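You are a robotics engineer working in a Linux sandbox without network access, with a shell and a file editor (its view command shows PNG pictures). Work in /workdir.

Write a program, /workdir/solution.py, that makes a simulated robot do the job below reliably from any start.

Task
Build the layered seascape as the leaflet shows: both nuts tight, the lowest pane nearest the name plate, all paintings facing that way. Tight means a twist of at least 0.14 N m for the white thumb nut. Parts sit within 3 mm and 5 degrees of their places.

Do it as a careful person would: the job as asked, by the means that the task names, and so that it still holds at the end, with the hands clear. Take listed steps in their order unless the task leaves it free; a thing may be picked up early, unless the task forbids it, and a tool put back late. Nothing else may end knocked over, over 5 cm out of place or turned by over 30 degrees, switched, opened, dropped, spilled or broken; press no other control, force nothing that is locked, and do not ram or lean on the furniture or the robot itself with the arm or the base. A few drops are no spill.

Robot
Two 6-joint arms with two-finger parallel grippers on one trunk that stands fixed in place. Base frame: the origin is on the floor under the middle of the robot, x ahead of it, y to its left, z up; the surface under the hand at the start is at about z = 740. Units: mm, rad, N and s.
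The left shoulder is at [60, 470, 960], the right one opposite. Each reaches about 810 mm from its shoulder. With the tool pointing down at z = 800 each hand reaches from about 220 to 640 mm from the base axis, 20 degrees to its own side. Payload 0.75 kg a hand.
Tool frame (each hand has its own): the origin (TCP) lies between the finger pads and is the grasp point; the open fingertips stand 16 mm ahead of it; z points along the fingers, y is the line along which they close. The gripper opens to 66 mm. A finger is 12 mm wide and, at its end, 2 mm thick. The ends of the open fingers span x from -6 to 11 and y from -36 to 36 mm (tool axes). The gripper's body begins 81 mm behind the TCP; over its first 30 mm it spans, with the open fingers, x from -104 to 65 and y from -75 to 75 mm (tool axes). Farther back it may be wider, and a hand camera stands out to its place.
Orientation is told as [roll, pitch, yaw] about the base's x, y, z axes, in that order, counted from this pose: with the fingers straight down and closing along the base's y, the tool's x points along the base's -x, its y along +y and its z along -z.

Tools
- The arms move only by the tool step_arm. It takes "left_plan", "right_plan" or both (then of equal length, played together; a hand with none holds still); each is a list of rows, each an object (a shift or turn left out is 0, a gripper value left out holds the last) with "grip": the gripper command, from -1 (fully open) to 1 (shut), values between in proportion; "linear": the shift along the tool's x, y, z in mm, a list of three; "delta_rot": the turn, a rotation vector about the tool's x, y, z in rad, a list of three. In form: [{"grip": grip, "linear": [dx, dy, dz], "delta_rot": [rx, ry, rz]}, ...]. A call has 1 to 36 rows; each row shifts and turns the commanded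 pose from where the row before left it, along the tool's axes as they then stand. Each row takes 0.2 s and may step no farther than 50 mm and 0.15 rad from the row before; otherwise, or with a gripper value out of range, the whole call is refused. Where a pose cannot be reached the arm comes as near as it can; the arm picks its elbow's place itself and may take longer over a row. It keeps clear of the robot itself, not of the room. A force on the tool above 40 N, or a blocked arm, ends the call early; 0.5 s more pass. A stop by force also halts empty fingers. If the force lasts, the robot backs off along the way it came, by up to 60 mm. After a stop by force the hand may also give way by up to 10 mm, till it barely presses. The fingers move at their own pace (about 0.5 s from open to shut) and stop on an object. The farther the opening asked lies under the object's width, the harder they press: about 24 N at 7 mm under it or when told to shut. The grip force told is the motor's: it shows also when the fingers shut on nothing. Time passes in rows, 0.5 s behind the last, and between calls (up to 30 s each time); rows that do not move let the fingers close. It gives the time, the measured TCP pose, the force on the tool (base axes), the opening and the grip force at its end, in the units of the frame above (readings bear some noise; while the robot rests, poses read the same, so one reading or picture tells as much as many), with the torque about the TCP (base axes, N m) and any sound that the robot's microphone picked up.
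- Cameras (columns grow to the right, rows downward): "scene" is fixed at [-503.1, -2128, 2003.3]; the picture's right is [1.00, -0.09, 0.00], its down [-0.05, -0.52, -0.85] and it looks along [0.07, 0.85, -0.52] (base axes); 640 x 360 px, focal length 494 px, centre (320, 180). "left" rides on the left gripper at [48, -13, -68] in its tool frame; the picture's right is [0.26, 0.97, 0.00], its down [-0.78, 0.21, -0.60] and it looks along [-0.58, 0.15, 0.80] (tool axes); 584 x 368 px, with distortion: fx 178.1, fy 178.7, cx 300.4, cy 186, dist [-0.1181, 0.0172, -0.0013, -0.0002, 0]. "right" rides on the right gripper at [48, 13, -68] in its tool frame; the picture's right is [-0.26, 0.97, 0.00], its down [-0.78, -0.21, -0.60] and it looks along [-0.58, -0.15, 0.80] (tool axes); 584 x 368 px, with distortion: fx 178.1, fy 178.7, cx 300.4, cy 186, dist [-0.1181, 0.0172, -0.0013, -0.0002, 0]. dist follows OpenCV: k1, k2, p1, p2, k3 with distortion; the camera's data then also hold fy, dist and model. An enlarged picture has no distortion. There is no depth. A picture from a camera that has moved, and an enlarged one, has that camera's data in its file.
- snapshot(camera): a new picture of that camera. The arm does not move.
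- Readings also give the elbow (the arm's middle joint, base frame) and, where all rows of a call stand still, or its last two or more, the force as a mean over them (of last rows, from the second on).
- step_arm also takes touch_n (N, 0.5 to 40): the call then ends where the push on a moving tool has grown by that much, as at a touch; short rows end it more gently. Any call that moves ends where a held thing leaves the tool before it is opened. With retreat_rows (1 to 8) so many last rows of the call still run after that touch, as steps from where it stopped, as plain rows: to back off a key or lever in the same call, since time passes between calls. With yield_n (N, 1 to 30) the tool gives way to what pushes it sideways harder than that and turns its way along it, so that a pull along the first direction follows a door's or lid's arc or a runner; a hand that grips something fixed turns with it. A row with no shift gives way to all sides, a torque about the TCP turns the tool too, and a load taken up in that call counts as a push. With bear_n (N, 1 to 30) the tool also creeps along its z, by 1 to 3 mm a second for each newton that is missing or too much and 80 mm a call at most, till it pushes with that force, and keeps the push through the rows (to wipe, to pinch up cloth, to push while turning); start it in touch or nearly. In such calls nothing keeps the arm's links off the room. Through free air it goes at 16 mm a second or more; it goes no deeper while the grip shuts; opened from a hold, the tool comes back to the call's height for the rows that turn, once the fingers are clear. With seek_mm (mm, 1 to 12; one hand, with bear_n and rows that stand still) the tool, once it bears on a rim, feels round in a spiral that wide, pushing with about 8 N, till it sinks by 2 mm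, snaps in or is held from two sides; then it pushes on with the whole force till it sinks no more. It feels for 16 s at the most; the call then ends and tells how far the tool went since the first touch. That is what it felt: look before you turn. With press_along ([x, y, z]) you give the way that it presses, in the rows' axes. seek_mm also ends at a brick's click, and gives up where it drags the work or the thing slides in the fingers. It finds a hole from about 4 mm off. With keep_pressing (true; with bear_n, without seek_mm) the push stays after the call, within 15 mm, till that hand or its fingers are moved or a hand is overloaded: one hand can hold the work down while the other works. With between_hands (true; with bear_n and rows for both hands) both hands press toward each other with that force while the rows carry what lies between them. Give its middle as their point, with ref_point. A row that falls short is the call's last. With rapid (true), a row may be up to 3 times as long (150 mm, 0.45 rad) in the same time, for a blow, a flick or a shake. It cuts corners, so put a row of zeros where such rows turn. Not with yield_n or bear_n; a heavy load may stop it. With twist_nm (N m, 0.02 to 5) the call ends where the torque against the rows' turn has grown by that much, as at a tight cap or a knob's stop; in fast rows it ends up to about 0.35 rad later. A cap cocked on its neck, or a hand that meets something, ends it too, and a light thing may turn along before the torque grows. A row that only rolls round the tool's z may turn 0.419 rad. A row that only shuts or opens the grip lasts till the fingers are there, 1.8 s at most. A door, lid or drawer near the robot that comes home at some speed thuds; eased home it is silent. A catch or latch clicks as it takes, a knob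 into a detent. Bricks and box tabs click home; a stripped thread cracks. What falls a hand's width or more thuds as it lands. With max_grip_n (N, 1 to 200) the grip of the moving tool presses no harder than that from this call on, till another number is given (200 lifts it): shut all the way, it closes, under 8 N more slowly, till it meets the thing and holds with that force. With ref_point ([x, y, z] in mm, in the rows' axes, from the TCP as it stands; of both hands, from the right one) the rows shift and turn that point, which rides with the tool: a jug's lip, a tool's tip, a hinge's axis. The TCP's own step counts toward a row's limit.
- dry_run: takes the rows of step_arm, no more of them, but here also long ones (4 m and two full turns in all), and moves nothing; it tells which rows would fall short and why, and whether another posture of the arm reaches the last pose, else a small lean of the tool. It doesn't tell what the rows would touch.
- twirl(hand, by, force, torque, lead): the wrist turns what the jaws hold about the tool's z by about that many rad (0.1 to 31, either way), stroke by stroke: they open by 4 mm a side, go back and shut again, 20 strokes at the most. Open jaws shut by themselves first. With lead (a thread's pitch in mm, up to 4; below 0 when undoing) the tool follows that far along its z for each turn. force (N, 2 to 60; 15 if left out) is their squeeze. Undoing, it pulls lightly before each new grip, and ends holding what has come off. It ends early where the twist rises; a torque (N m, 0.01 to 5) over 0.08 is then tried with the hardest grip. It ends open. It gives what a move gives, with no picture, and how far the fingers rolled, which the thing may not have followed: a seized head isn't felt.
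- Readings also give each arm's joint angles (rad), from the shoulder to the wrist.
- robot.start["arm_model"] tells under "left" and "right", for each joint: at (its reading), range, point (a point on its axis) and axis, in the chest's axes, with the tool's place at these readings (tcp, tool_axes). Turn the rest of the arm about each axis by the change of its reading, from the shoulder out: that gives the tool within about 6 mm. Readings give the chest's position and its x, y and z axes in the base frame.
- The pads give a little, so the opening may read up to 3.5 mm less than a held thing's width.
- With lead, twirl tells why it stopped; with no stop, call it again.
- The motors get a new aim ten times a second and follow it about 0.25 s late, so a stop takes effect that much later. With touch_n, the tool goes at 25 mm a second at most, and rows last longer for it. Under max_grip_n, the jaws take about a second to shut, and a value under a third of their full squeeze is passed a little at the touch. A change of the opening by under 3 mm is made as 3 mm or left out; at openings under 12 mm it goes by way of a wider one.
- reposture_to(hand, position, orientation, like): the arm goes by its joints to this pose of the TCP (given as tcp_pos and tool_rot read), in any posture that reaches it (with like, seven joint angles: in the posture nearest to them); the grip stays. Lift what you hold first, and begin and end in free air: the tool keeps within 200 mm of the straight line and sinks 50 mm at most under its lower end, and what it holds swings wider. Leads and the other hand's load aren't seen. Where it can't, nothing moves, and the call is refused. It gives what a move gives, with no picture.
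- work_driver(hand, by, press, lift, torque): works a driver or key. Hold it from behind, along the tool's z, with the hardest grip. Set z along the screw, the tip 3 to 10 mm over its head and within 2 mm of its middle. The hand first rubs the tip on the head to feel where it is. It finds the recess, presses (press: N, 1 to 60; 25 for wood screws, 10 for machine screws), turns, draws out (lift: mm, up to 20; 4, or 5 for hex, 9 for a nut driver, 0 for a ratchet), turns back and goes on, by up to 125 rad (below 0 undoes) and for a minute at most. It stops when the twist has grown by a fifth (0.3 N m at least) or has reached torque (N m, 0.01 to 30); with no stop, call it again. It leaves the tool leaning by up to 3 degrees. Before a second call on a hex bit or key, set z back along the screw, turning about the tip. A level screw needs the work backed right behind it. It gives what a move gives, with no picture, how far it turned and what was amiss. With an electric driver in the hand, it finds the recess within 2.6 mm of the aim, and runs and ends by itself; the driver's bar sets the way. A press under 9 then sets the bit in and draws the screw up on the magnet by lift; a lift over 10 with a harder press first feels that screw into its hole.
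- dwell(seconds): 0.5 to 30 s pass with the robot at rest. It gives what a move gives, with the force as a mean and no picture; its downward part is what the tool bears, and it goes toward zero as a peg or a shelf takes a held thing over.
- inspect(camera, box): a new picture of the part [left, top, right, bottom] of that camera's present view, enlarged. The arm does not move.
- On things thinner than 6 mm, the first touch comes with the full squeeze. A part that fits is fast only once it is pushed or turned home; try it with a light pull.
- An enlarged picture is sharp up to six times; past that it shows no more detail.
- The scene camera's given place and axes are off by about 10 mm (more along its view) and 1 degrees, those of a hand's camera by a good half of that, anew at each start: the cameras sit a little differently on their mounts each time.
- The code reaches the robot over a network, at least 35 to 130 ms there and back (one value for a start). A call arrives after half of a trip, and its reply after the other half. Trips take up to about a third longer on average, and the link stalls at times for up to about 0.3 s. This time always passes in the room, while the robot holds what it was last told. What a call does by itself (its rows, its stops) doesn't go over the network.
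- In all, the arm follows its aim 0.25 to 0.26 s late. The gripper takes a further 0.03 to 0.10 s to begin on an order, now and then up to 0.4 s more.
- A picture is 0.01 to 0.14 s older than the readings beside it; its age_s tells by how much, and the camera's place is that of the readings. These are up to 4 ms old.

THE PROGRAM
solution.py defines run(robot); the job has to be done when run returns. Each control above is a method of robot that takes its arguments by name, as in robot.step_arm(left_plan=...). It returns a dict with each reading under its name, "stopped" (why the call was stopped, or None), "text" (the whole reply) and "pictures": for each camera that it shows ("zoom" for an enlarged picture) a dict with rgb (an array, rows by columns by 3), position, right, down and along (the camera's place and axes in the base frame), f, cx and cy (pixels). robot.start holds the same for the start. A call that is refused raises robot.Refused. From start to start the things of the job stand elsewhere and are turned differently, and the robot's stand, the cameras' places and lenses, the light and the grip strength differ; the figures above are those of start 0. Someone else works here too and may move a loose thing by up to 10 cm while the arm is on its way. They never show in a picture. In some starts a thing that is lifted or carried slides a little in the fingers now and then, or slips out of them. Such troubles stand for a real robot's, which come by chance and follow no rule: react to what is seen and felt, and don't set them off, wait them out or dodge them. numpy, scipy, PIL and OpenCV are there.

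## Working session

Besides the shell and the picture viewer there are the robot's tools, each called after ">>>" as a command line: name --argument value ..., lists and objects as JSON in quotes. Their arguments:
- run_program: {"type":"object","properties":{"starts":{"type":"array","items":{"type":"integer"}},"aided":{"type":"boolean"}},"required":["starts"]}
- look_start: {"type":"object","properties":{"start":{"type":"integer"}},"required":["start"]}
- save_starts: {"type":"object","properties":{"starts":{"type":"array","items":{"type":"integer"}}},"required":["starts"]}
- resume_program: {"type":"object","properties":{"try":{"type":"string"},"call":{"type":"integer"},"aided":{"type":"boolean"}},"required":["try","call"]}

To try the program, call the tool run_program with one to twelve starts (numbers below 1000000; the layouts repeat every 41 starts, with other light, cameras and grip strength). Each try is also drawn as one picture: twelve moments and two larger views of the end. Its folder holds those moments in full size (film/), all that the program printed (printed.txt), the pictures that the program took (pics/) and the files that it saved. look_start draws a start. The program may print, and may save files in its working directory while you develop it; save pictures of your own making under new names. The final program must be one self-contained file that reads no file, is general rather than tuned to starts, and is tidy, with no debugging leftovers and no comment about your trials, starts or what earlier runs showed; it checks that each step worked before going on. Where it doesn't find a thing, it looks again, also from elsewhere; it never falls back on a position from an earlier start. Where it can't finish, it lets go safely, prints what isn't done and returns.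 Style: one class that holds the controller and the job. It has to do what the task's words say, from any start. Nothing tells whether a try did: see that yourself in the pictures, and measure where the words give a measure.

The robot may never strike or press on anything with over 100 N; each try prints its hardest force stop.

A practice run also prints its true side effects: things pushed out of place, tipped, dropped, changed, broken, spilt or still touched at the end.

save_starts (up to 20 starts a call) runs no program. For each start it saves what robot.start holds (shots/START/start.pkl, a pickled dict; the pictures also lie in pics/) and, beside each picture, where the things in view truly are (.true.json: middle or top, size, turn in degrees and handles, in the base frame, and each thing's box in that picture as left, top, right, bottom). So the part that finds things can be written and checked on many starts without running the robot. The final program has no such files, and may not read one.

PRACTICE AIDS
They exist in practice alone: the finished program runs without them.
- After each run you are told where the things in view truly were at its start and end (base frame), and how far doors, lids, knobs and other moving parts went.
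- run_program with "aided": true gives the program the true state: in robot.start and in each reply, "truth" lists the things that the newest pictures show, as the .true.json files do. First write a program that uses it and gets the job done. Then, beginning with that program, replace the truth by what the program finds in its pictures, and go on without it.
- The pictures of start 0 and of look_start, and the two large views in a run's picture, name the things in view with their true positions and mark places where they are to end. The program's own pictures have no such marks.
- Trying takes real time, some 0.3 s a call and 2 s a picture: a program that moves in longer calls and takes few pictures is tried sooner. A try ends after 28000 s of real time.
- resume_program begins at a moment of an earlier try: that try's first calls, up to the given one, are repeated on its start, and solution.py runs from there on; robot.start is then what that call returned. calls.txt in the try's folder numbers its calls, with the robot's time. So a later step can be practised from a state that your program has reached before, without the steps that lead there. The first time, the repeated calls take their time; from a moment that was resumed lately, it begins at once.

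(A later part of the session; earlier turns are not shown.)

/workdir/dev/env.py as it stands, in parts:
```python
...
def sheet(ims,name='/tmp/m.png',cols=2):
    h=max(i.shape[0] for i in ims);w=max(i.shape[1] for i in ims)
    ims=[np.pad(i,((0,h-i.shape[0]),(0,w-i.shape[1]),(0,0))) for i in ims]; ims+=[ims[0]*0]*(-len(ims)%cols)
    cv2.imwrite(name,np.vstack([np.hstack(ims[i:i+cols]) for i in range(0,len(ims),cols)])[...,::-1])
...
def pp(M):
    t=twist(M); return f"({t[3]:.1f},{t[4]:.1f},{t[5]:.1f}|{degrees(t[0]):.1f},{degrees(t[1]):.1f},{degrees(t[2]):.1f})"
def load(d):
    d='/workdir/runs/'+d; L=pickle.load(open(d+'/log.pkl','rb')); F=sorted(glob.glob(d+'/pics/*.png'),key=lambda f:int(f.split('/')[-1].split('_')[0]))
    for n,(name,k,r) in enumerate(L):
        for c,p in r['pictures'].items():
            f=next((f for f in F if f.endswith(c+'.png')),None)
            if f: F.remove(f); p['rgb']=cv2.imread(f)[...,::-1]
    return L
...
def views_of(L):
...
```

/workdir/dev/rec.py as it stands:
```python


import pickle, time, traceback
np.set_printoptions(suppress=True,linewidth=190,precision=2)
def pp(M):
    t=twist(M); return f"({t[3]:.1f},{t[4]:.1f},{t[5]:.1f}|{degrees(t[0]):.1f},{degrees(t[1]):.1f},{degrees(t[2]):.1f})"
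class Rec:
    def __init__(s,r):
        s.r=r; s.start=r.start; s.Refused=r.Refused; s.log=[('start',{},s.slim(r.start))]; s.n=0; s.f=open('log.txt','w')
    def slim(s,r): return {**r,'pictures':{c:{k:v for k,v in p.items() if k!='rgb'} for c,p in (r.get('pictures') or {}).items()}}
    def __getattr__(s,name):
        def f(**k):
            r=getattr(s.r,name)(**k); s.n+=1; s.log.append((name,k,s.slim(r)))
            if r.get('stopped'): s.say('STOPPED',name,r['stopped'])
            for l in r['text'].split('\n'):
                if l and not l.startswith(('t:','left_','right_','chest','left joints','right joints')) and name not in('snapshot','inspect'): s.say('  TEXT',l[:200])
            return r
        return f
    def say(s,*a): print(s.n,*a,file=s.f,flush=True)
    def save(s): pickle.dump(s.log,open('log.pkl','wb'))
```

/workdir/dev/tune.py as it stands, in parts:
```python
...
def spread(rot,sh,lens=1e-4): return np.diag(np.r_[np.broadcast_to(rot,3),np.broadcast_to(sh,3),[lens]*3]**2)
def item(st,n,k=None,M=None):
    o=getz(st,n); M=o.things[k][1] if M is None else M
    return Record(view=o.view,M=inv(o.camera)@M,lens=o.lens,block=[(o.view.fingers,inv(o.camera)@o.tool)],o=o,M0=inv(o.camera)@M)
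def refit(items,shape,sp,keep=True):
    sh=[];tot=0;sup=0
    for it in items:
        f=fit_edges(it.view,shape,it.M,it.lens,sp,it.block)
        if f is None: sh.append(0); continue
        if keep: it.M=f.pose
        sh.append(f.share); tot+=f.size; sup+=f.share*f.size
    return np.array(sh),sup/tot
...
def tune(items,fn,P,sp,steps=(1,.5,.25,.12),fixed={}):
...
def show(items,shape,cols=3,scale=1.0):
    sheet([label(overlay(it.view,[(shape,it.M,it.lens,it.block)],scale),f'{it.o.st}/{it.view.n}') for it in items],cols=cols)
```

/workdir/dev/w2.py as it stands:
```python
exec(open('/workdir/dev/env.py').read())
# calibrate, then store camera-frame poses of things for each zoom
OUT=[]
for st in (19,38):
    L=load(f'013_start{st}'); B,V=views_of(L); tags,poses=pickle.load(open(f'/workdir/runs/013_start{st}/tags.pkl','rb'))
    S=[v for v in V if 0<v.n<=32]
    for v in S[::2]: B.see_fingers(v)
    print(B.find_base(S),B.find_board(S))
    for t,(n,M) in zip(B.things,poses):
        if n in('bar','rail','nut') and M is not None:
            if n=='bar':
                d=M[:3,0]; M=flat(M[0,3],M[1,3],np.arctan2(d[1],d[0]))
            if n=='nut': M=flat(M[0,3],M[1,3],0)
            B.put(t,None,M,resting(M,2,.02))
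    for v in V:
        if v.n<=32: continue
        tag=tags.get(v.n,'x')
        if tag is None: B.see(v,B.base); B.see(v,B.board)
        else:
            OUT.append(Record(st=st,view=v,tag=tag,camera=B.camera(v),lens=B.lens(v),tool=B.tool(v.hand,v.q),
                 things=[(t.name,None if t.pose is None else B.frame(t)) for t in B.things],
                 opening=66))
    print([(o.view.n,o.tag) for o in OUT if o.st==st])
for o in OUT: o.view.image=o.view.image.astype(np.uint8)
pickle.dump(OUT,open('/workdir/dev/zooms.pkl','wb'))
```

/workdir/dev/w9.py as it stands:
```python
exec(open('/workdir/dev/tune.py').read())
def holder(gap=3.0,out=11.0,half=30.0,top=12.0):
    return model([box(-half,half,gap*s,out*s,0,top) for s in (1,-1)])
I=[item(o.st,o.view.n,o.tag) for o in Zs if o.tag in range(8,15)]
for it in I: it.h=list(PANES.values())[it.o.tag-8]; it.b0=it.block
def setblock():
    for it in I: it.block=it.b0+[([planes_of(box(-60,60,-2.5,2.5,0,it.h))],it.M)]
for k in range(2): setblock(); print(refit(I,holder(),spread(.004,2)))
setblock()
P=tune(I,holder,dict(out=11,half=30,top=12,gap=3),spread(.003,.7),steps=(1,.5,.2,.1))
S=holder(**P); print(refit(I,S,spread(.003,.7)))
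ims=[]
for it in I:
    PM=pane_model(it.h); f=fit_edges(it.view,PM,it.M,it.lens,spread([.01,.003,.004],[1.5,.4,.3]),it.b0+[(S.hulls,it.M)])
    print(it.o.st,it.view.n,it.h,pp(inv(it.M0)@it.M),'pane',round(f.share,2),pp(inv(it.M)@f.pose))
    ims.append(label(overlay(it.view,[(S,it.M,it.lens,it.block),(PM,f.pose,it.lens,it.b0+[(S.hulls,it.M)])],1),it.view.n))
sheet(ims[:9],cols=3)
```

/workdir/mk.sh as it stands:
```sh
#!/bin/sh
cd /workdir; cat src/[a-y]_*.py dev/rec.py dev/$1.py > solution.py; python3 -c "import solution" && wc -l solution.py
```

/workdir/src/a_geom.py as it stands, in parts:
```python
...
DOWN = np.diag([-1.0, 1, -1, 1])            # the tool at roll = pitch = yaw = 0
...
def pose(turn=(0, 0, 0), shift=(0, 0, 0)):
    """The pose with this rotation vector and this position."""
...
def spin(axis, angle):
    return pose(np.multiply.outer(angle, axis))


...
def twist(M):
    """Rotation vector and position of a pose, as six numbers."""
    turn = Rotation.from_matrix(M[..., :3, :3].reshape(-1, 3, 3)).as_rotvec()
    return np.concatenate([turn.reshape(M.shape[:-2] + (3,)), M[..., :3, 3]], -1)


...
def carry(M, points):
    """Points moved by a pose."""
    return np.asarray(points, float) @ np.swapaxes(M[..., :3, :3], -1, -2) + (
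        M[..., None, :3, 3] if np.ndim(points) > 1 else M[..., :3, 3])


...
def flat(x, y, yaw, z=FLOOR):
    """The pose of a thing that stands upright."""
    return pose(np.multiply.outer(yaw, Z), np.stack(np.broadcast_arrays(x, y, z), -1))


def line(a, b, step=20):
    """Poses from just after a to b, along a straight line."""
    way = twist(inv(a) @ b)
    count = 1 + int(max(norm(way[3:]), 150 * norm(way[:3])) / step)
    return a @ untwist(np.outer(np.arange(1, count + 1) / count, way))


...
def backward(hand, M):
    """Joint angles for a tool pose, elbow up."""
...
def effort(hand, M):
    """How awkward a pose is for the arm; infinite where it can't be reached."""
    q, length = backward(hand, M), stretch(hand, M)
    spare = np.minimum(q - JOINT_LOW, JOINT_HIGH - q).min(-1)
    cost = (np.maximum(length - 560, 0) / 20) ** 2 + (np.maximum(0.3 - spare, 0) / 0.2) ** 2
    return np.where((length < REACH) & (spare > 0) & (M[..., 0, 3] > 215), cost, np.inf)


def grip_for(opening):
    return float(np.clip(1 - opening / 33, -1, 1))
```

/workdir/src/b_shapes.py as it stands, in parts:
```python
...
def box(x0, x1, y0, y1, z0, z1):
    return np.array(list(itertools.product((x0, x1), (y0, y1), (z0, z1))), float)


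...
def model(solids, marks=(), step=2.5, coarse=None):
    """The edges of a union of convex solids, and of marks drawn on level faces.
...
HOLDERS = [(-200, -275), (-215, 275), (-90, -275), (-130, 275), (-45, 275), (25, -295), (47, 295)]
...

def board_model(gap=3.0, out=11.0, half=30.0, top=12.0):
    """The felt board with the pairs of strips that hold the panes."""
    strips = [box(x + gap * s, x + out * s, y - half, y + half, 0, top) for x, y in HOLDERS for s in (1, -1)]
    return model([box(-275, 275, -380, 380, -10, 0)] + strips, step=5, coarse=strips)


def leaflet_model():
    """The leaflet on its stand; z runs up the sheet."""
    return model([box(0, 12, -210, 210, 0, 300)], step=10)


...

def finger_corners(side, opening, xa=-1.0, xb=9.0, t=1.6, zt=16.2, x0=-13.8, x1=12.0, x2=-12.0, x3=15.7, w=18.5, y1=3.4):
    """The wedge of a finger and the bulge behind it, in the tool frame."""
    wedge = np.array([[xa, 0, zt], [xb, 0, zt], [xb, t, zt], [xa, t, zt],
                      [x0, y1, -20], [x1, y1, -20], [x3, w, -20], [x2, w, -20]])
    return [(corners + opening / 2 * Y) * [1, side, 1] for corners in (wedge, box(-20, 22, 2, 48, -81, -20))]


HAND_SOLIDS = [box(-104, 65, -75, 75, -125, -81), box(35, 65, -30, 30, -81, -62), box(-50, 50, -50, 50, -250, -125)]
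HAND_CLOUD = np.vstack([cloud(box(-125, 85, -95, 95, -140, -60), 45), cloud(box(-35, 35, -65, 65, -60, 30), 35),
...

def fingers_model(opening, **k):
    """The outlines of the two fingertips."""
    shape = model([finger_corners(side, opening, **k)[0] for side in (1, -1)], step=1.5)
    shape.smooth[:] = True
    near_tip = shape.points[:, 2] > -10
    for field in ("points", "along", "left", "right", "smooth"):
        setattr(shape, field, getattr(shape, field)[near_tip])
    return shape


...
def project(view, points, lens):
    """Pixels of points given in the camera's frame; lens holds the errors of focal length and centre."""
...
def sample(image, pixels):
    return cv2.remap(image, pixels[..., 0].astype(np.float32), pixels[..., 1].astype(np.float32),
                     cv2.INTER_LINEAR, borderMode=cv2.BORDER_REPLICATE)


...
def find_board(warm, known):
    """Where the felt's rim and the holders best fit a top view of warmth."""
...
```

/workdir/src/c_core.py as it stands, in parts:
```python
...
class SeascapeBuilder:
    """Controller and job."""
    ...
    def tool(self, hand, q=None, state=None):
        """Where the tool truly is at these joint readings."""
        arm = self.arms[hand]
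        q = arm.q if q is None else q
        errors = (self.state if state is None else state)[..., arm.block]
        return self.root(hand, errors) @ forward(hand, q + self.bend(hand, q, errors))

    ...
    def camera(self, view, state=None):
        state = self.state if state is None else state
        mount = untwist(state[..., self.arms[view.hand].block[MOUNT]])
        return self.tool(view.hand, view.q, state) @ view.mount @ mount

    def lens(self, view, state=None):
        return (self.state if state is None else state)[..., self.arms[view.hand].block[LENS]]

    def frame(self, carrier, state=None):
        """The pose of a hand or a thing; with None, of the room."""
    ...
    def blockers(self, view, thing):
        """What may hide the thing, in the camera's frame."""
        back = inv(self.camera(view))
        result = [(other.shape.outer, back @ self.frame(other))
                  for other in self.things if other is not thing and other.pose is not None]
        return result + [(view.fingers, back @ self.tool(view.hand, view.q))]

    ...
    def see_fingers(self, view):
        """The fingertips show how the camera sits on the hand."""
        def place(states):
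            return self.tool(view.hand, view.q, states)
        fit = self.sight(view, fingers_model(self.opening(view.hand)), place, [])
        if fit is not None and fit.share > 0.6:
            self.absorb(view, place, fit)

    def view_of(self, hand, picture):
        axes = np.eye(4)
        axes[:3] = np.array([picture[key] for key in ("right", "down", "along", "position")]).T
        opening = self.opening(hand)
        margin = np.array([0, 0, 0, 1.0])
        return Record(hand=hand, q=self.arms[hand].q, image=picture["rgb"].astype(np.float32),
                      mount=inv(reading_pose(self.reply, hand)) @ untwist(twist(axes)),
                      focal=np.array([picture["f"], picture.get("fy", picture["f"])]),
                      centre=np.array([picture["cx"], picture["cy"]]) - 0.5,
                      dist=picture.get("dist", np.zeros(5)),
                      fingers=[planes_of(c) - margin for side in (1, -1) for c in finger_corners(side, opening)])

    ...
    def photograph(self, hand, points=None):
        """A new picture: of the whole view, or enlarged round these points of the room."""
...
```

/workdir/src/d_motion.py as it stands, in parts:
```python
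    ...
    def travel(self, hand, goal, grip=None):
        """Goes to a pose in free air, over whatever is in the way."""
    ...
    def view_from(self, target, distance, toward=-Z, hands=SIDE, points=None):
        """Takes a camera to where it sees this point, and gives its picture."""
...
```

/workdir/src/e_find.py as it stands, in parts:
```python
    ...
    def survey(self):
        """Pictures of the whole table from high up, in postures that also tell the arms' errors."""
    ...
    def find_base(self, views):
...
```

View /tmp/m.png

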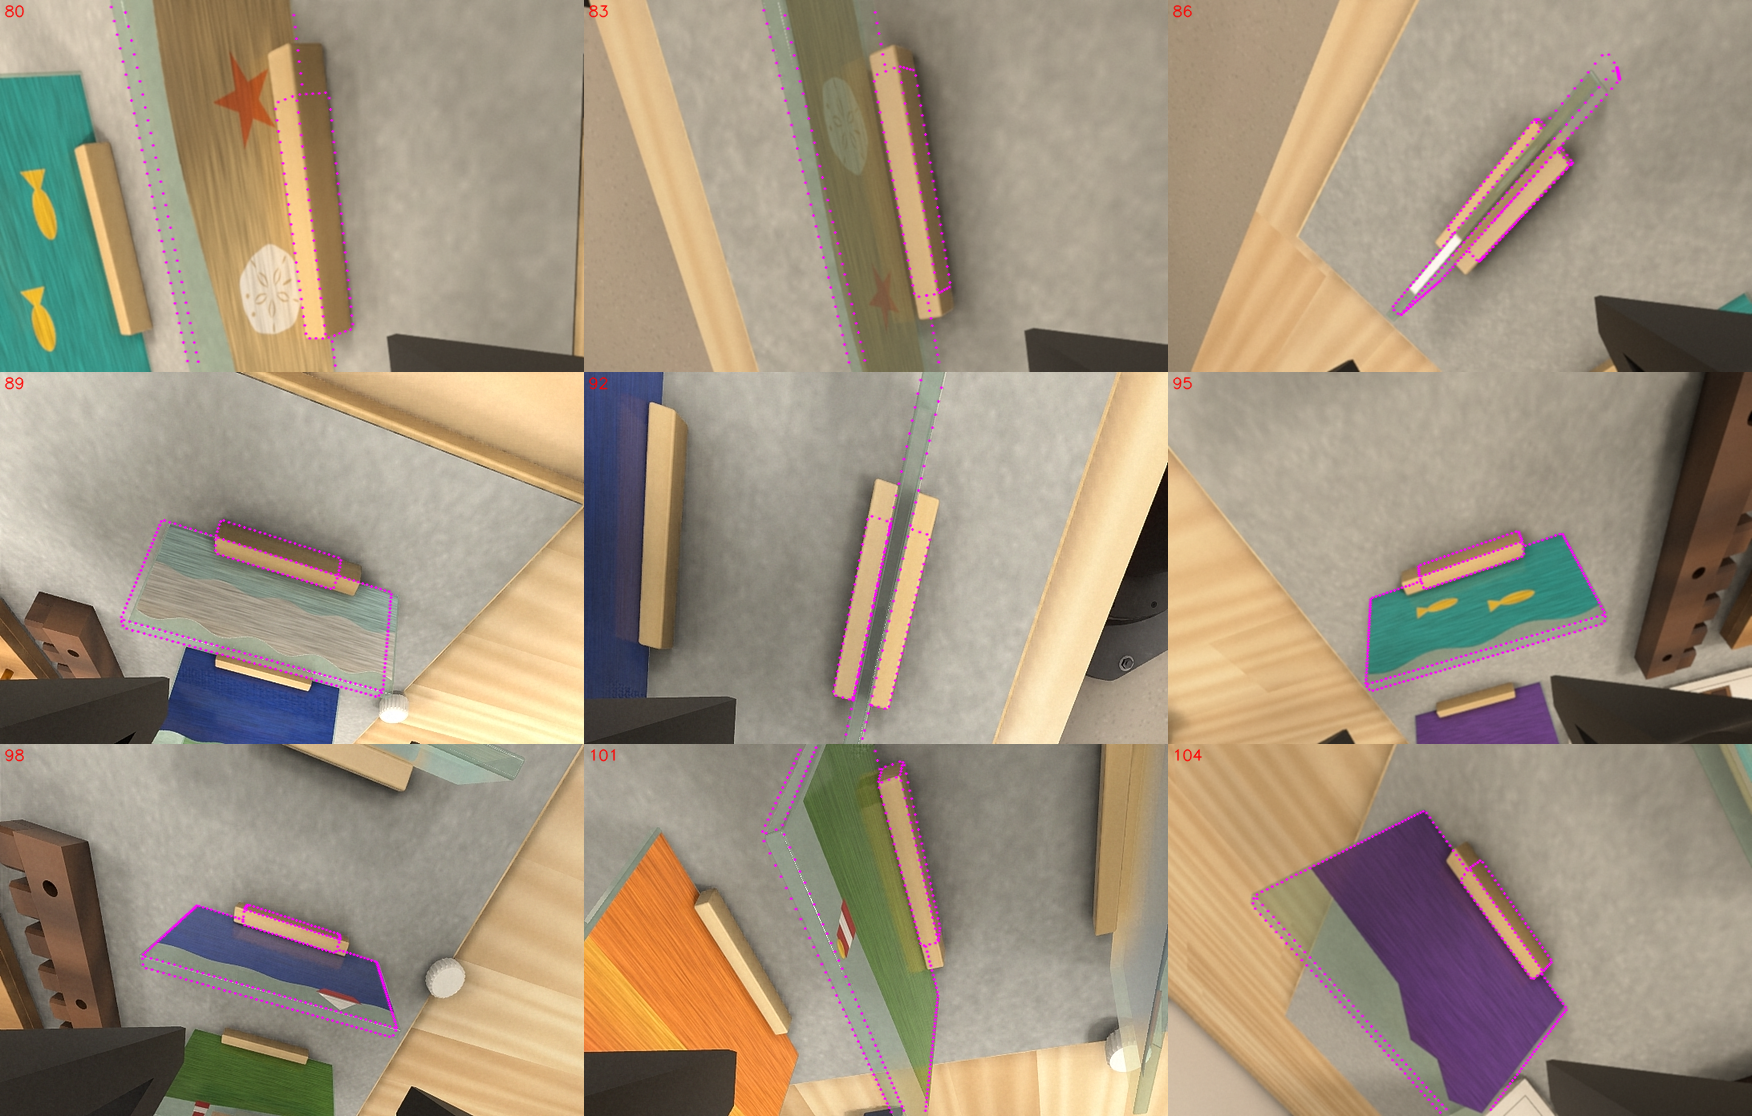

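```bash
cd /workdir && sed -i 's/half=30.0,top=12.0/half=35.0,top=12.0/; s/dict(out=11,half=30,top=12,gap=3)/dict(out=11,half=35,top=12,gap=3)/' dev/w9.py && sed -i 's/half=30.0, top=12.0/half=34.9, top=11.8/; s/gap=3.0, out=11.0/gap=3.1, out=11.0/' src/b_shapes.py && python3 dev/w2.py > /dev/null && python3 dev/w9.py
cat > dev/w10.py <<'EOF'
exec(open('/workdir/dev/tune.py').read())
I=[]
for st in (19,38):
    L=load(f'013_start{st}'); B,V=views_of(L); tags,poses=pickle.load(open(f'/workdir/runs/013_start{st}/tags.pkl','rb'))
    S=[v for v in V if 0<v.n<=32]
    for v in S[::2]: B.see_fingers(v)
    print(B.find_base(S),B.find_board(S),pp(B.frame(B.base)),pp(inv(B.frame(B.base))@B.frame(B.board)))
    for v in S: I.append(Record(view=v,M=inv(B.camera(v))@B.frame(B.board),lens=B.lens(v),block=B.blockers(v,B.board),o=Record(st=st)))
for it in I: it.M0=it.M
def board(x0=-275,x1=275,w=380,top=0,bot=-10):
    strips = [box(x + 3.1 * s, x + 11 * s, y - 34.9, y + 34.9, 0, 11.8) for x, y in HOLDERS for s in (1, -1)]
    return model([box(x0,x1,-w,w,bot,top)] + strips, step=5, coarse=strips)
P=tune(I,board,dict(x0=-275,w=380,x1=275,bot=-10),spread(.004,1.5),steps=(1,.5,.25))
S=board(**P); print(refit(I,S,spread(.004,1.5)))
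print(np.array([twist(inv(it.M0)@it.M) for it in I]).mean(0)*[57,57,57,1,1,1])
show([I[k] for k in (0,1,7,8)],S,2,1.5)
EOF
python3 dev/w10.py
```

```text
(array([0.89, 0.76, 0.86, 0.89, 0.99, 0.79, 0.83, 0.91, 0.85, 0.83, 0.86, 0.93, 0.96, 0.88, 0.98, 0.88, 0.89, 0.79, 0.89, 0.83]), np.float64(0.8724266543818281))
(array([0.87, 0.78, 0.87, 0.85, 0.99, 0.79, 0.84, 0.84, 0.86, 0.83, 0.85, 0.82, 0.96, 0.84, 0.93, 0.89, 0.89, 0.75, 0.9 , 0.84]), np.float64(0.8584854700378792))
1 0.86 {'out': 11, 'half': 35, 'top': 11, 'gap': 3}
0.5 0.881 {'out': 11, 'half': 35, 'top': 11.5, 'gap': 3}
0.2 0.895 {'out': 10.8, 'half': 35, 'top': 11.7, 'gap': 3}
0.1 0.907 {'out': 10.9, 'half': 35, 'top': 11.5, 'gap': 3.1}
(array([0.85, 0.92, 0.91, 0.93, 0.9 , 0.83, 0.9 , 0.93, 0.87, 0.89, 0.98, 0.93, 0.98, 0.93, 0.98, 0.91, 0.92, 0.85, 0.96, 0.9 ]), np.float64(0.9137042390249132))
19 80 50 (0.6,1.0,-0.6|0.1,-0.1,0.1) pane 0.49 (-0.0,0.1,0.0|0.1,0.0,-0.1)
19 83 50 (-0.8,-1.0,-1.2|-0.3,0.0,0.1) pane 0.66 (-0.0,-0.0,-0.0|0.1,0.0,0.0)
19 86 50 (0.7,-0.2,0.6|-0.6,0.1,-0.0) pane 0.72 (-0.3,-0.0,-0.0|0.3,-0.0,0.0)
19 89 62 (-0.1,0.7,-0.2|0.0,0.1,-0.1) pane 0.67 (-0.0,-0.0,0.3|0.3,0.0,0.0)
19 92 62 (0.2,0.1,0.6|0.1,0.0,-0.0) pane 0.86 (-0.0,0.0,0.1|-0.0,0.0,0.2)
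19 95 74 (0.0,0.6,-0.3|0.1,-0.0,-0.0) pane 0.62 (1.1,0.4,0.0|0.1,0.0,0.1)
19 98 86 (0.2,0.5,-1.9|0.2,0.0,-0.0) pane 0.7 (-0.0,0.2,0.0|-0.4,-0.0,0.0)
19 101 98 (-1.9,1.8,-4.4|0.3,0.1,-0.1) pane 0.63 (-2.7,0.2,0.2|-0.8,-0.1,0.1)
19 104 110 (0.7,0.5,0.2|0.1,0.0,-0.0) pane 0.56 (0.0,0.7,-0.0|0.2,-0.1,-0.1)
19 107 122 (-1.0,-0.9,-0.0|0.0,0.0,-0.0) pane 0.59 (-1.6,0.6,0.1|0.6,-0.1,-0.0)
38 74 50 (0.3,1.0,-1.0|0.3,-0.1,0.1) pane 0.89 (-0.1,0.0,0.4|0.2,0.0,0.1)
38 77 50 (0.1,-1.4,-1.8|-0.3,0.0,0.1) pane 0.76 (0.0,-0.1,-0.0|0.3,0.0,0.0)
38 80 50 (1.3,-0.1,0.1|-0.0,0.1,0.0) pane 0.78 (0.1,0.1,-0.1|0.1,-0.0,-0.1)
38 83 62 (-0.0,0.8,-0.5|0.0,0.0,-0.0) pane 0.66 (0.2,0.1,0.4|0.4,0.0,0.0)
38 86 62 (0.3,-0.1,0.4|0.5,0.0,0.2) pane 0.79 (-0.0,0.6,0.0|0.1,0.0,0.1)
38 89 74 (0.9,0.1,-0.4|0.0,-0.1,0.2) pane 0.83 (-0.2,0.5,-0.1|0.0,-0.0,0.0)
38 92 86 (0.2,0.1,-1.2|0.0,0.0,-0.1) pane 0.68 (0.0,0.3,-0.1|-0.3,0.0,-0.0)
38 95 98 (-1.3,1.7,-4.0|0.3,0.1,0.1) pane 0.6 (-1.7,0.1,0.2|-0.7,-0.0,0.2)
38 98 110 (0.4,0.5,-0.7|0.2,0.0,0.0) pane 0.84 (0.6,0.8,-0.5|-0.4,-0.1,-0.1)
38 101 122 (-0.3,-1.1,0.1|0.1,0.2,-0.2) pane 0.59 (-1.6,0.6,0.1|0.7,-0.1,-0.1)
True True (490.3,-19.4,750.0|0.0,-0.0,0.4) (70.7,1.0,-0.1|-0.1,-0.0,0.0)
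True True (474.6,-30.1,750.0|0.0,-0.1,0.5) (70.5,0.5,-0.2|-0.1,0.0,-0.0)
1 0.824 {'x0': -273, 'w': 379, 'x1': 275, 'bot': -1}
0.5 0.828 {'x0': -273, 'w': 379, 'x1': 276.0, 'bot': -0.5}
0.25 0.827 {'x0': -273, 'w': 379, 'x1': 276.0, 'bot': -0.5}
(array([0.9 , 0.9 , 0.91, 0.82, 0.88, 0.82, 0.85, 0.79, 0.82, 0.81, 0.76, 0.79, 0.77, 0.74, 0.85, 0.86, 0.86, 0.81, 0.78, 0.83, 0.84, 0.87, 0.87, 0.89, 0.76, 0.86, 0.86, 0.83]), np.float64(0.8369099626201733))
[ 0.03  0.03  0.02  0.18 -0.08  0.11]
```

View /tmp/m.png

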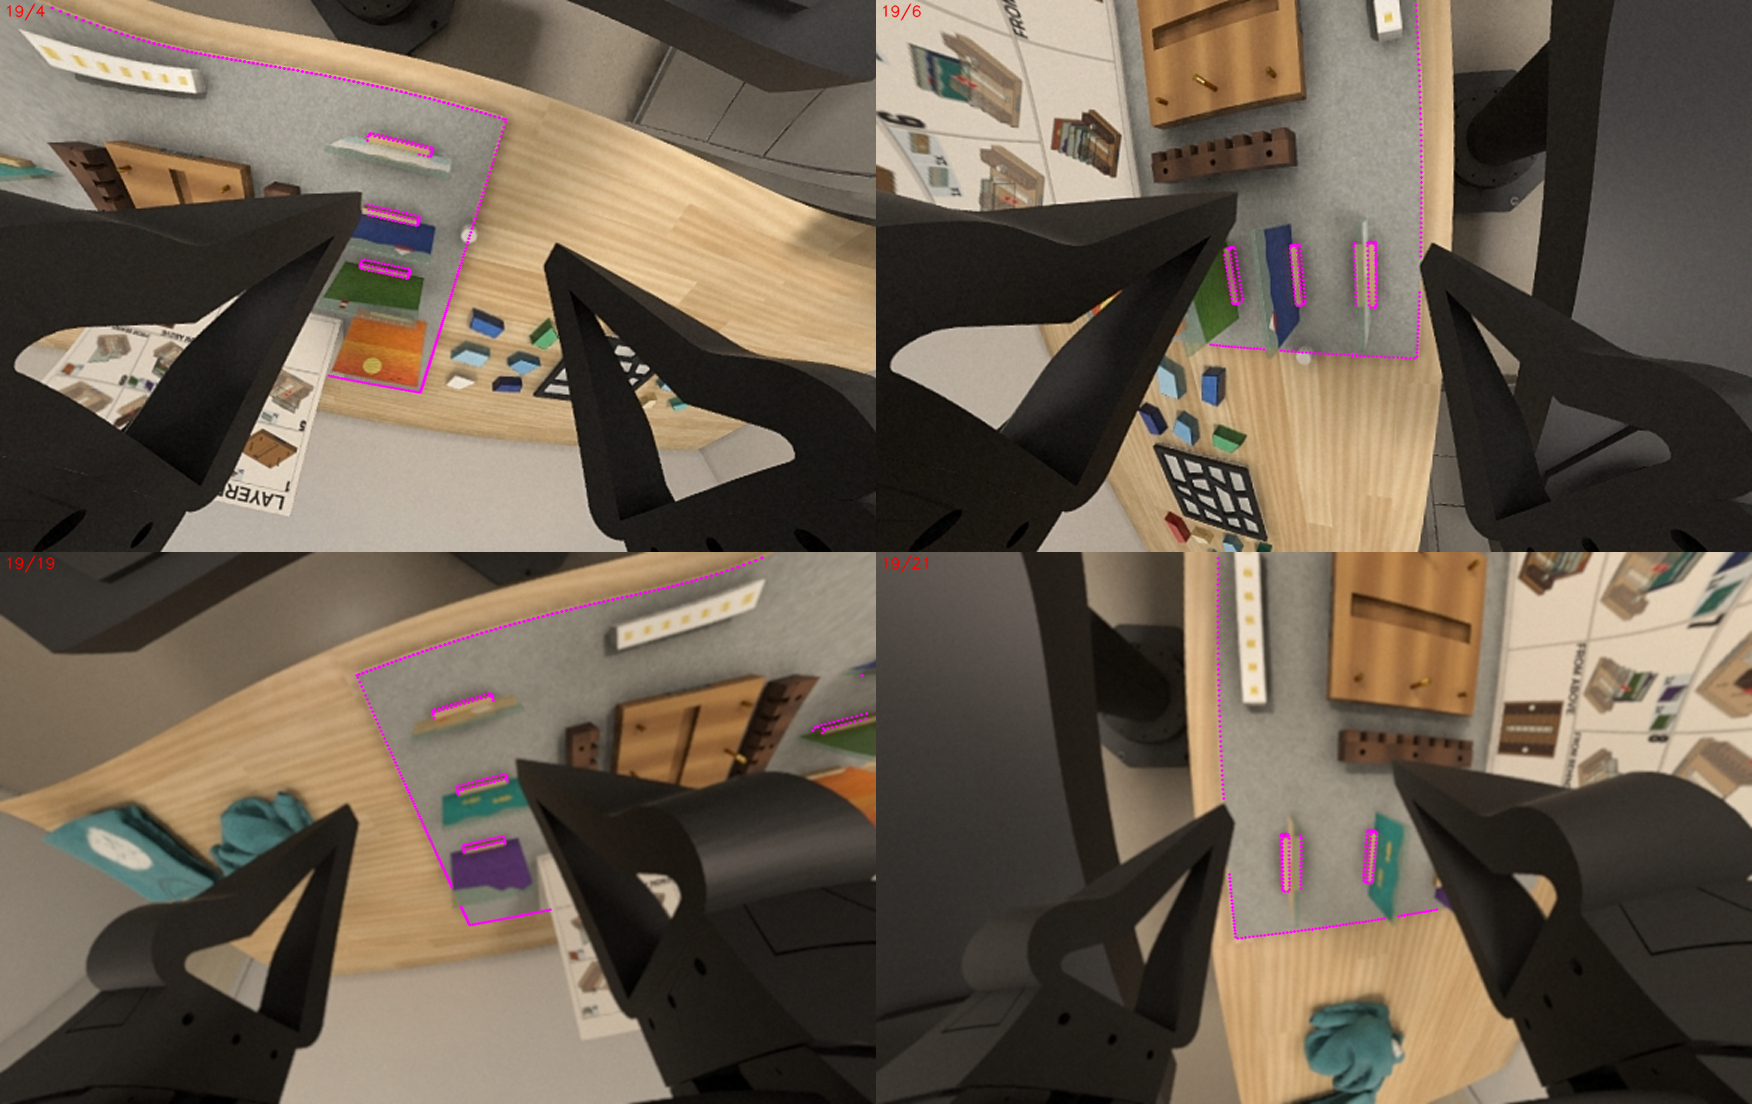

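```bash
cd /workdir && python3 - <<'EOF'
s=open('src/b_shapes.py').read()
a=s.index('def board_model'); b=s.index('def leaflet_model')
s=s[:a]+'''def board_model():
    """The felt of the board with the pairs of strips that hold the panes."""
    strips = [box(x + 3.1 * s, x + 10.9 * s, y - 35, y + 35, 0, 11.7) for x, y in HOLDERS for s in (1, -1)]
    return model([box(-273, 273, -378.5, 378.5, -0.5, 0)] + strips, step=5, coarse=strips)


'''+s[b:]
open('src/b_shapes.py','w').write(s)
EOF
python3 dev/w2.py > /dev/null; cat > dev/w11.py <<'EOF'
exec(open('/workdir/dev/tune.py').read())
I=[item(o.st,o.view.n,M=o.tool) for o in Zs if o.tag=='f']
for it in I: it.block=[]
fm=lambda **k: fingers_model(66,**k)
print(refit(I,fm(),spread(.005,1.)))
P=tune(I,fm,dict(xa=-1.0, xb=9.0, t=1.6, x0=-13.8, x1=12.0, x2=-12.0, x3=15.7, w=18.5, y1=3.4),spread(.003,.5),steps=(.5,.25,.1))
S=fm(**P); print(refit(I,S,spread(.005,1.)))
for it in I: print(pp(inv(it.M0)@it.M))
for it in I: it.view.image=255*(it.view.image/255)**.5
show(I,S,2,1.5)
EOF
python3 dev/w11.py
```

```text
(array([0.98, 0.98, 0.98, 0.93]), np.float64(0.9681522389875631))
0.5 0.969 {'xa': -1.0, 'xb': 9.0, 't': 1.6, 'x0': -13.8, 'x1': 12.0, 'x2': -12.0, 'x3': 15.7, 'w': 19.0, 'y1': 3.4}
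0.25 0.971 {'xa': -1.0, 'xb': 9.0, 't': 1.85, 'x0': -13.8, 'x1': 12.0, 'x2': -12.0, 'x3': 15.7, 'w': 19.0, 'y1': 3.4}
0.1 0.972 {'xa': -1.0, 'xb': 9.0, 't': 1.75, 'x0': -13.8, 'x1': 12.0, 'x2': -12.0, 'x3': 15.7, 'w': 19.0, 'y1': 3.4}
(array([0.99, 0.98, 0.99, 0.95]), np.float64(0.9764315063993688))
(-0.0,-0.0,-0.1|0.0,-0.2,-0.1)
(0.1,-0.7,0.4|0.0,-0.1,0.1)
(-0.1,0.1,0.0|0.1,-0.1,-0.0)
(-1.2,-0.1,-0.3|-0.1,-0.2,0.1)
```

View /tmp/m.png

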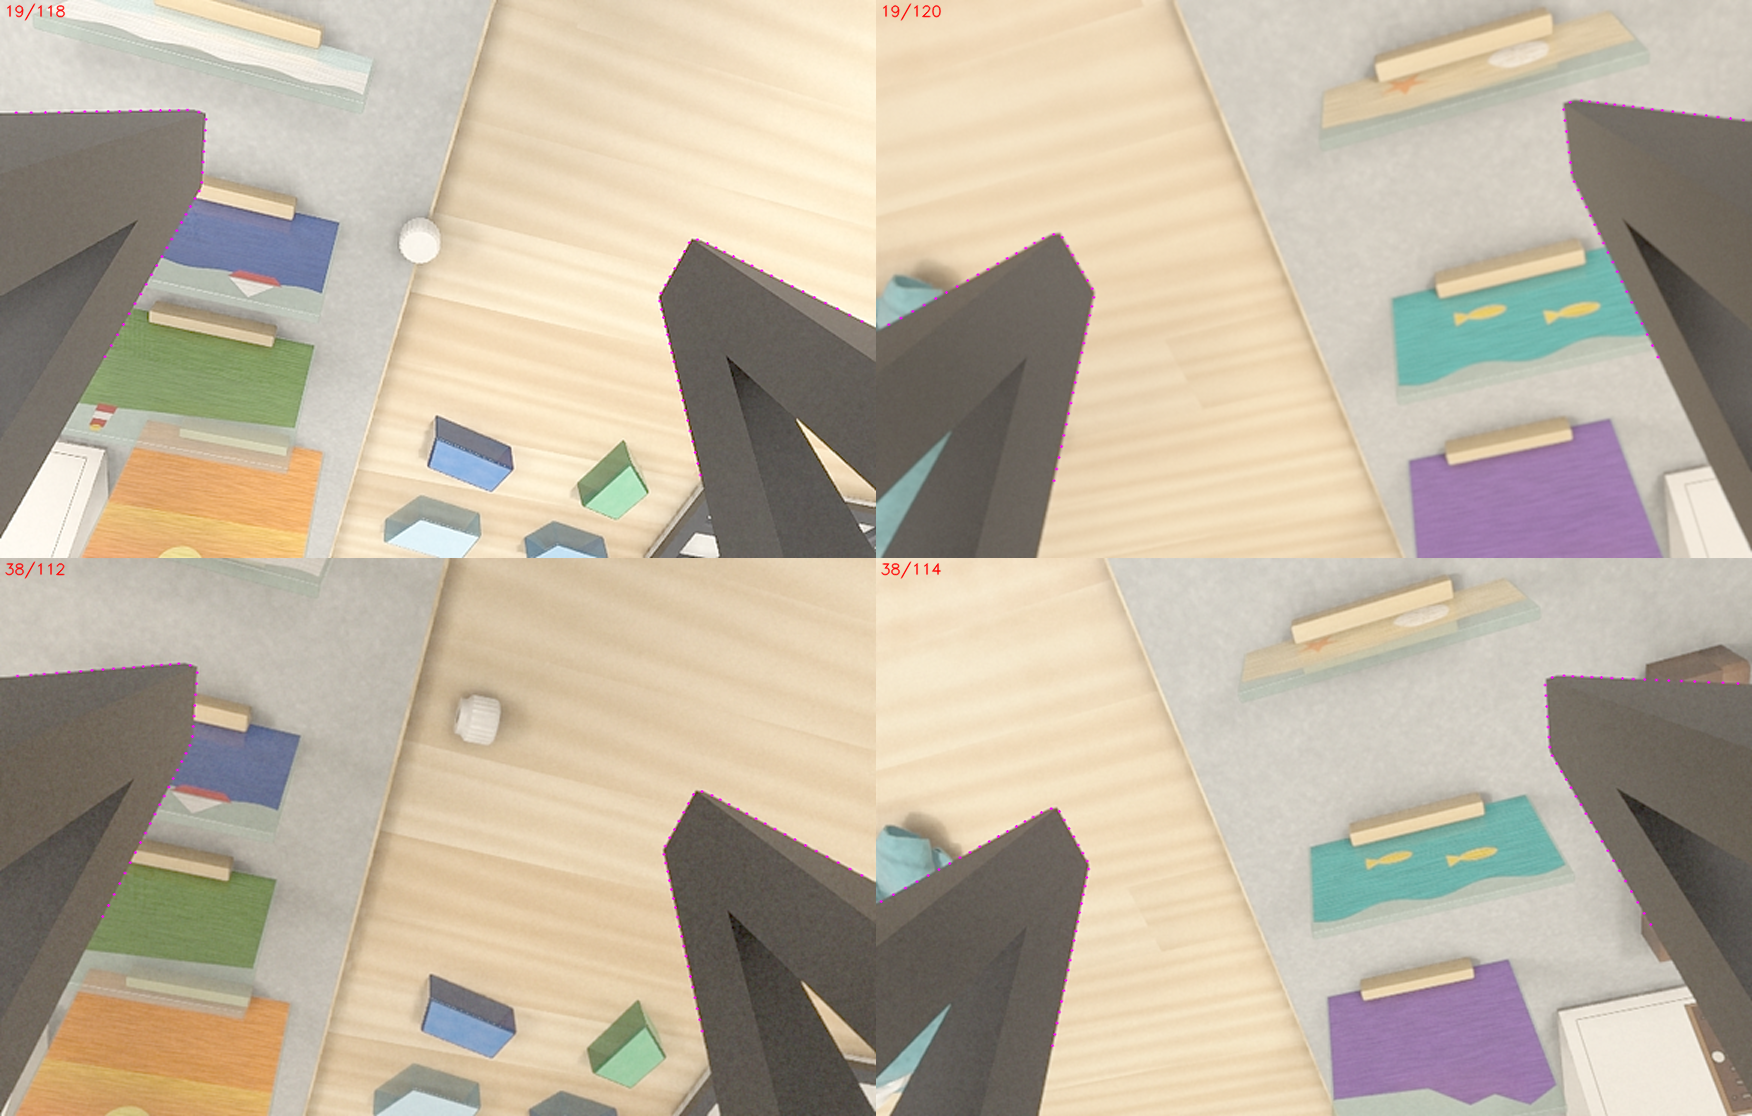

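```bash
cd /workdir && python3 - <<'EOF'
s=open('src/b_shapes.py').read()
a=s.index('def finger_corners'); b=s.index('HAND_SOLIDS')
s=s[:a]+'''def finger_corners(side, opening):
    """The wedge of a finger and the bulge behind it, in the tool frame."""
    wedge = np.vstack([box(-1, 9, 0, 1.7, 16.2, 16.2)[::2],
                       [[-13.8, 3.4, -20], [12, 3.4, -20], [15.7, 19, -20], [-12, 19, -20]]])
    return [(corners + opening / 2 * Y) * [1, side, 1] for corners in (wedge, box(-20, 22, 2, 48, -81, -20))]


'''+s[b:]
s=s.replace('def fingers_model(opening, **k):','def fingers_model(opening):').replace('finger_corners(side, opening, **k)','finger_corners(side, opening)')
open('src/b_shapes.py','w').write(s)
EOF
cat > dev/x3.py <<'EOF'
def run(robot):
    r=Rec(robot); B=SeascapeBuilder(r); out=[]
    try:
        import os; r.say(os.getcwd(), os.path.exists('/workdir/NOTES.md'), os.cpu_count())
        V=B.survey(); r.say(B.find_base(V),B.find_board(V))
        for yaw,op in ((0,66),(90,66),(90,10),(180,66),(-90,66)):
            T=flat(340,-130,radians(yaw),930)@DOWN
            B.travel('right',T,grip=grip_for(op))
            v=B.view_from(T[:3,3]+90*Z,300,np.array([0,-1,-.05]),hands=['left']) if 0 else None
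            C=pose(radians([-75,0,0]),(340,130,1030))@spin(Z,-pi/2)@DOWN
            B.travel('left',C)
            v=B.photograph('left',carry(B.tool('right'),box(-110,110,-100,100,-240,20)))
            v.image=v.image.astype(np.uint8); out.append((v,inv(B.camera(v))@B.tool('right'),B.lens(v),op))
    except Exception: traceback.print_exc()
    finally: r.save(); pickle.dump(out,open('out.pkl','wb'))
EOF
./mk.sh x3 && python3 -c "
exec(open('dev/env.py').read())
for s in (-1,1):
  C=pose(radians([-75,0,0]),(340,130,1030))@spin(Z,s*pi/2)@DOWN; print(effort('left',C),backward('left',C),C[:3,2],C[:3,0])
for y in (0,90,180,-90): print(effort('right',flat(340,-130,radians(y),930)@DOWN))"
```

```text
1012 solution.py
0.0 [ 0.48  0.04  2.15  1.63  1.03 -2.15] [ 0.   -0.97 -0.26] [-0.    0.26 -0.97]
0.0 [0.48 0.04 2.15 1.63 1.03 0.99] [ 0.   -0.97 -0.26] [-0.   -0.26  0.97]
0.0
0.0
0.0
0.0
```

```bash
cd /workdir && sed -i 's/@spin(Z,-pi\/2)@DOWN/@spin(Z,pi\/2)@DOWN/' dev/x3.py && ./mk.sh x3
```

```text
1012 solution.py
```

>>> run_program --starts '[0]'

```text
start 0: the program ran to its end; ended at 80 s after 47 calls; force stops 0; side effects: none; picture: runs/014_start0/film.png
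truly, at the start (base frame, mm): seascape base middle [535.0, 30.0, 778.0], turned -90.0 degrees; light bar middle [388.0, 13.0, 758.0], turned 10.0 degrees; notched rail middle [545.0, 169.0, 763.0], turned 90.0 degrees; notched rail middle [544.0, -144.0, 763.0], turned 91.0 degrees; sand pane middle [405.0, -245.0, 775.0], turned -90.0 degrees; surf pane middle [390.0, 305.0, 781.0], turned -90.0 degrees; wave pane middle [515.0, -245.0, 787.0], turned -90.0 degrees; boat pane middle [475.0, 305.0, 793.0], turned -90.0 degrees; lighthouse pane middle [560.0, 305.0, 799.0], turned -90.0 degrees; hill pane middle [630.0, -265.0, 805.0], turned -90.0 degrees; sunset pane middle [652.0, 325.0, 811.0], turned -90.0 degrees; white thumb nut middle [466.0, -101.0, 759.0], turned 167.0 degrees; white thumb nut middle [422.0, 285.0, 759.0], turned -178.0 degrees; seascape board middle [605.0, 30.0, 751.0], turned -90.0 degrees
truly, at the end (base frame, mm): seascape base middle [535.0, 30.0, 778.0], turned -90.0 degrees; light bar middle [388.0, 13.0, 758.0], turned 10.0 degrees; notched rail middle [545.0, 169.0, 763.0], turned 90.0 degrees; notched rail middle [544.0, -144.0, 763.0], turned 91.0 degrees; sand pane middle [405.0, -245.0, 775.0], turned -90.0 degrees; surf pane middle [390.0, 305.0, 781.0], turned -90.0 degrees; wave pane middle [515.0, -245.0, 787.0], turned -90.0 degrees; boat pane middle [475.0, 305.0, 793.0], turned -90.0 degrees; lighthouse pane middle [560.0, 305.0, 799.0], turned -90.0 degrees; hill pane middle [630.0, -265.0, 805.0], turned -90.0 degrees; sunset pane middle [652.0, 325.0, 811.0], turned -90.0 degrees; white thumb nut middle [466.0, -101.0, 759.0], turned 167.0 degrees; white thumb nut middle [422.0, 285.0, 759.0], turned -178.0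 degrees; seascape board middle [605.0, 30.0, 751.0], turned -90.0 degrees
```

```bash
cd /workdir && cat runs/014_start0/log.txt runs/014_start0/printed.txt; cat > dev/w12.py <<'EOF'
exec(open('/workdir/dev/env.py').read())
O=pickle.load(open('/workdir/runs/014_start0/out.pkl','rb')); ims=[]
for v,M,lens,op in O:
    im=cv2.resize((255*(v.image/255)**.45).astype(np.uint8),None,fx=1.05,fy=1.05,interpolation=cv2.INTER_CUBIC)
    for c in HAND_SOLIDS+[c for s in (1,-1) for c in finger_corners(s,op)[1:]]:
        u=(project(v,carry(M,c),lens)*1.05).astype(int)
        for i,j in itertools.combinations(range(8),2):
            if (c[i]!=c[j]).sum()==1: cv2.line(im,tuple(u[i]),tuple(u[j]),(255,0,255),1)
    ims.append(im); print(pp(inv(M)))
sheet(ims,cols=3)
EOF
python3 dev/w12.py
```

```text
0 /workdir/runs/014_start0 True 2
32 True True
(-12.3,315.2,-165.3|38.1,13.2,-8.3)
(-312.3,-13.9,-164.0|19.2,38.7,77.6)
(-313.7,-16.2,-163.2|19.0,38.8,77.2)
(13.7,-314.4,-167.9|-17.7,55.7,161.1)
(314.5,11.7,-159.2|40.6,-20.4,-94.4)
```

View /tmp/m.png

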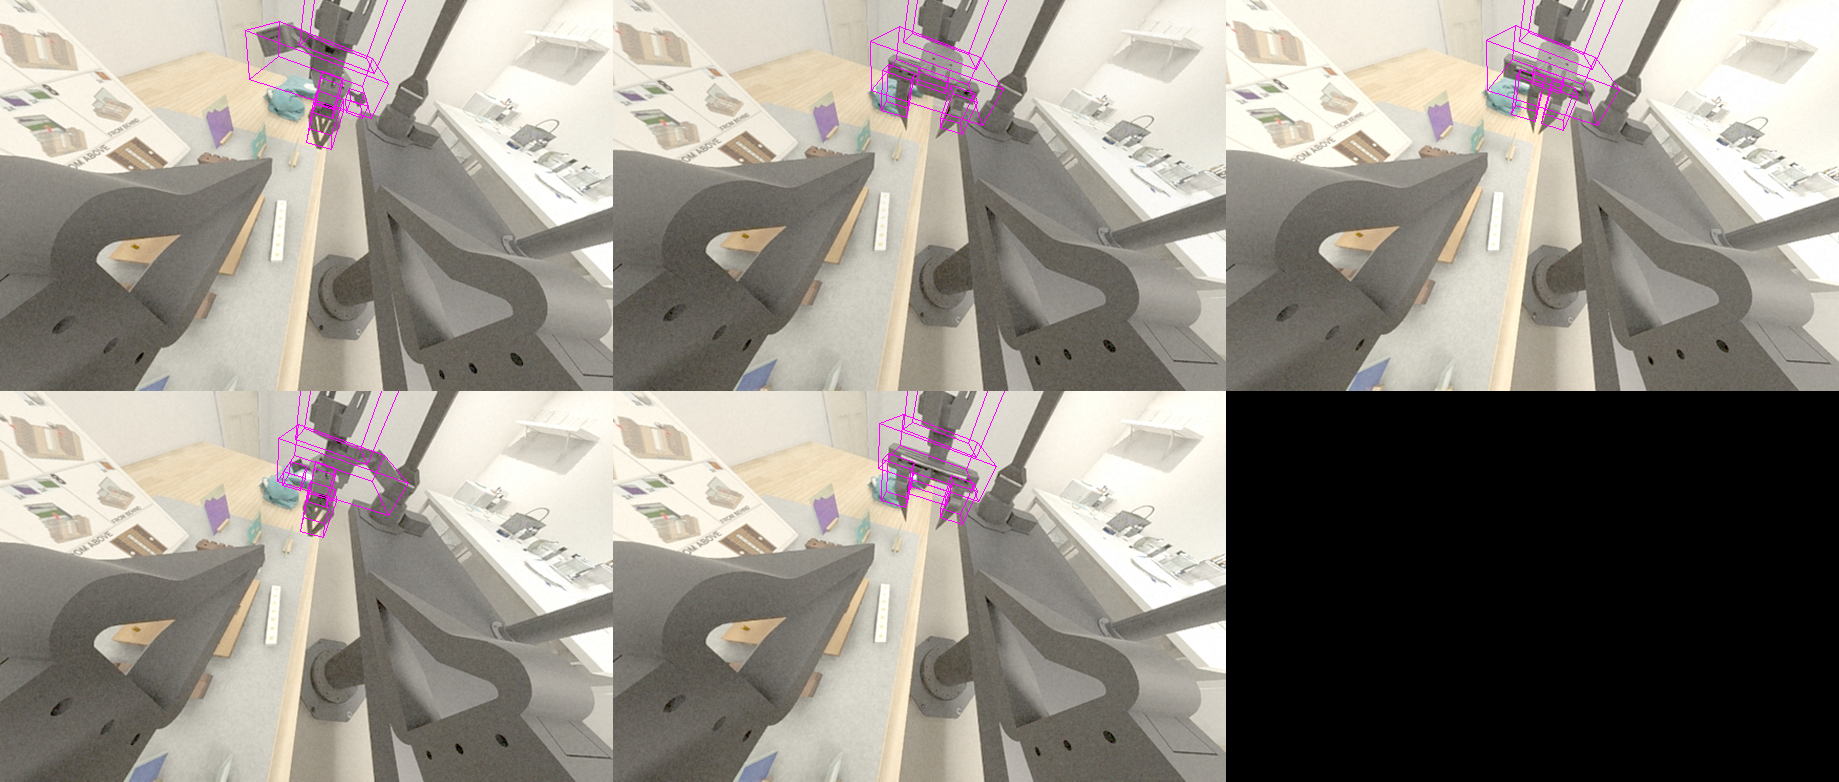

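```bash
cd /workdir && cat > dev/w12.py <<'EOF'
exec(open('/workdir/dev/env.py').read())
O=pickle.load(open('/workdir/runs/014_start0/out.pkl','rb')); ims=[]; res=2.4
for (v,M,lens,op),u in zip(O,(X,Y,Y,X,Y)):
    a,b=np.meshgrid(np.arange(-130,110,1/res),np.arange(-220,30,1/res))
    im=sample(v.image.astype(np.float32),project(v,carry(M,a[...,None]*u+b[...,None]*Z),lens)); im=(255*(im/160).clip(0,1)**.5).astype(np.uint8).copy()
    for x in range(-120,110,20):
        for z in range(-220,30,20): cv2.circle(im,(int((x+130)*res),int((z+220)*res)),3 if x%100==0 and z%100==0 else 1,(255,0,0),-1)
    ims.append(im)
sheet(ims,cols=3)
EOF
python3 dev/w12.py
```

```text
(no output)
```

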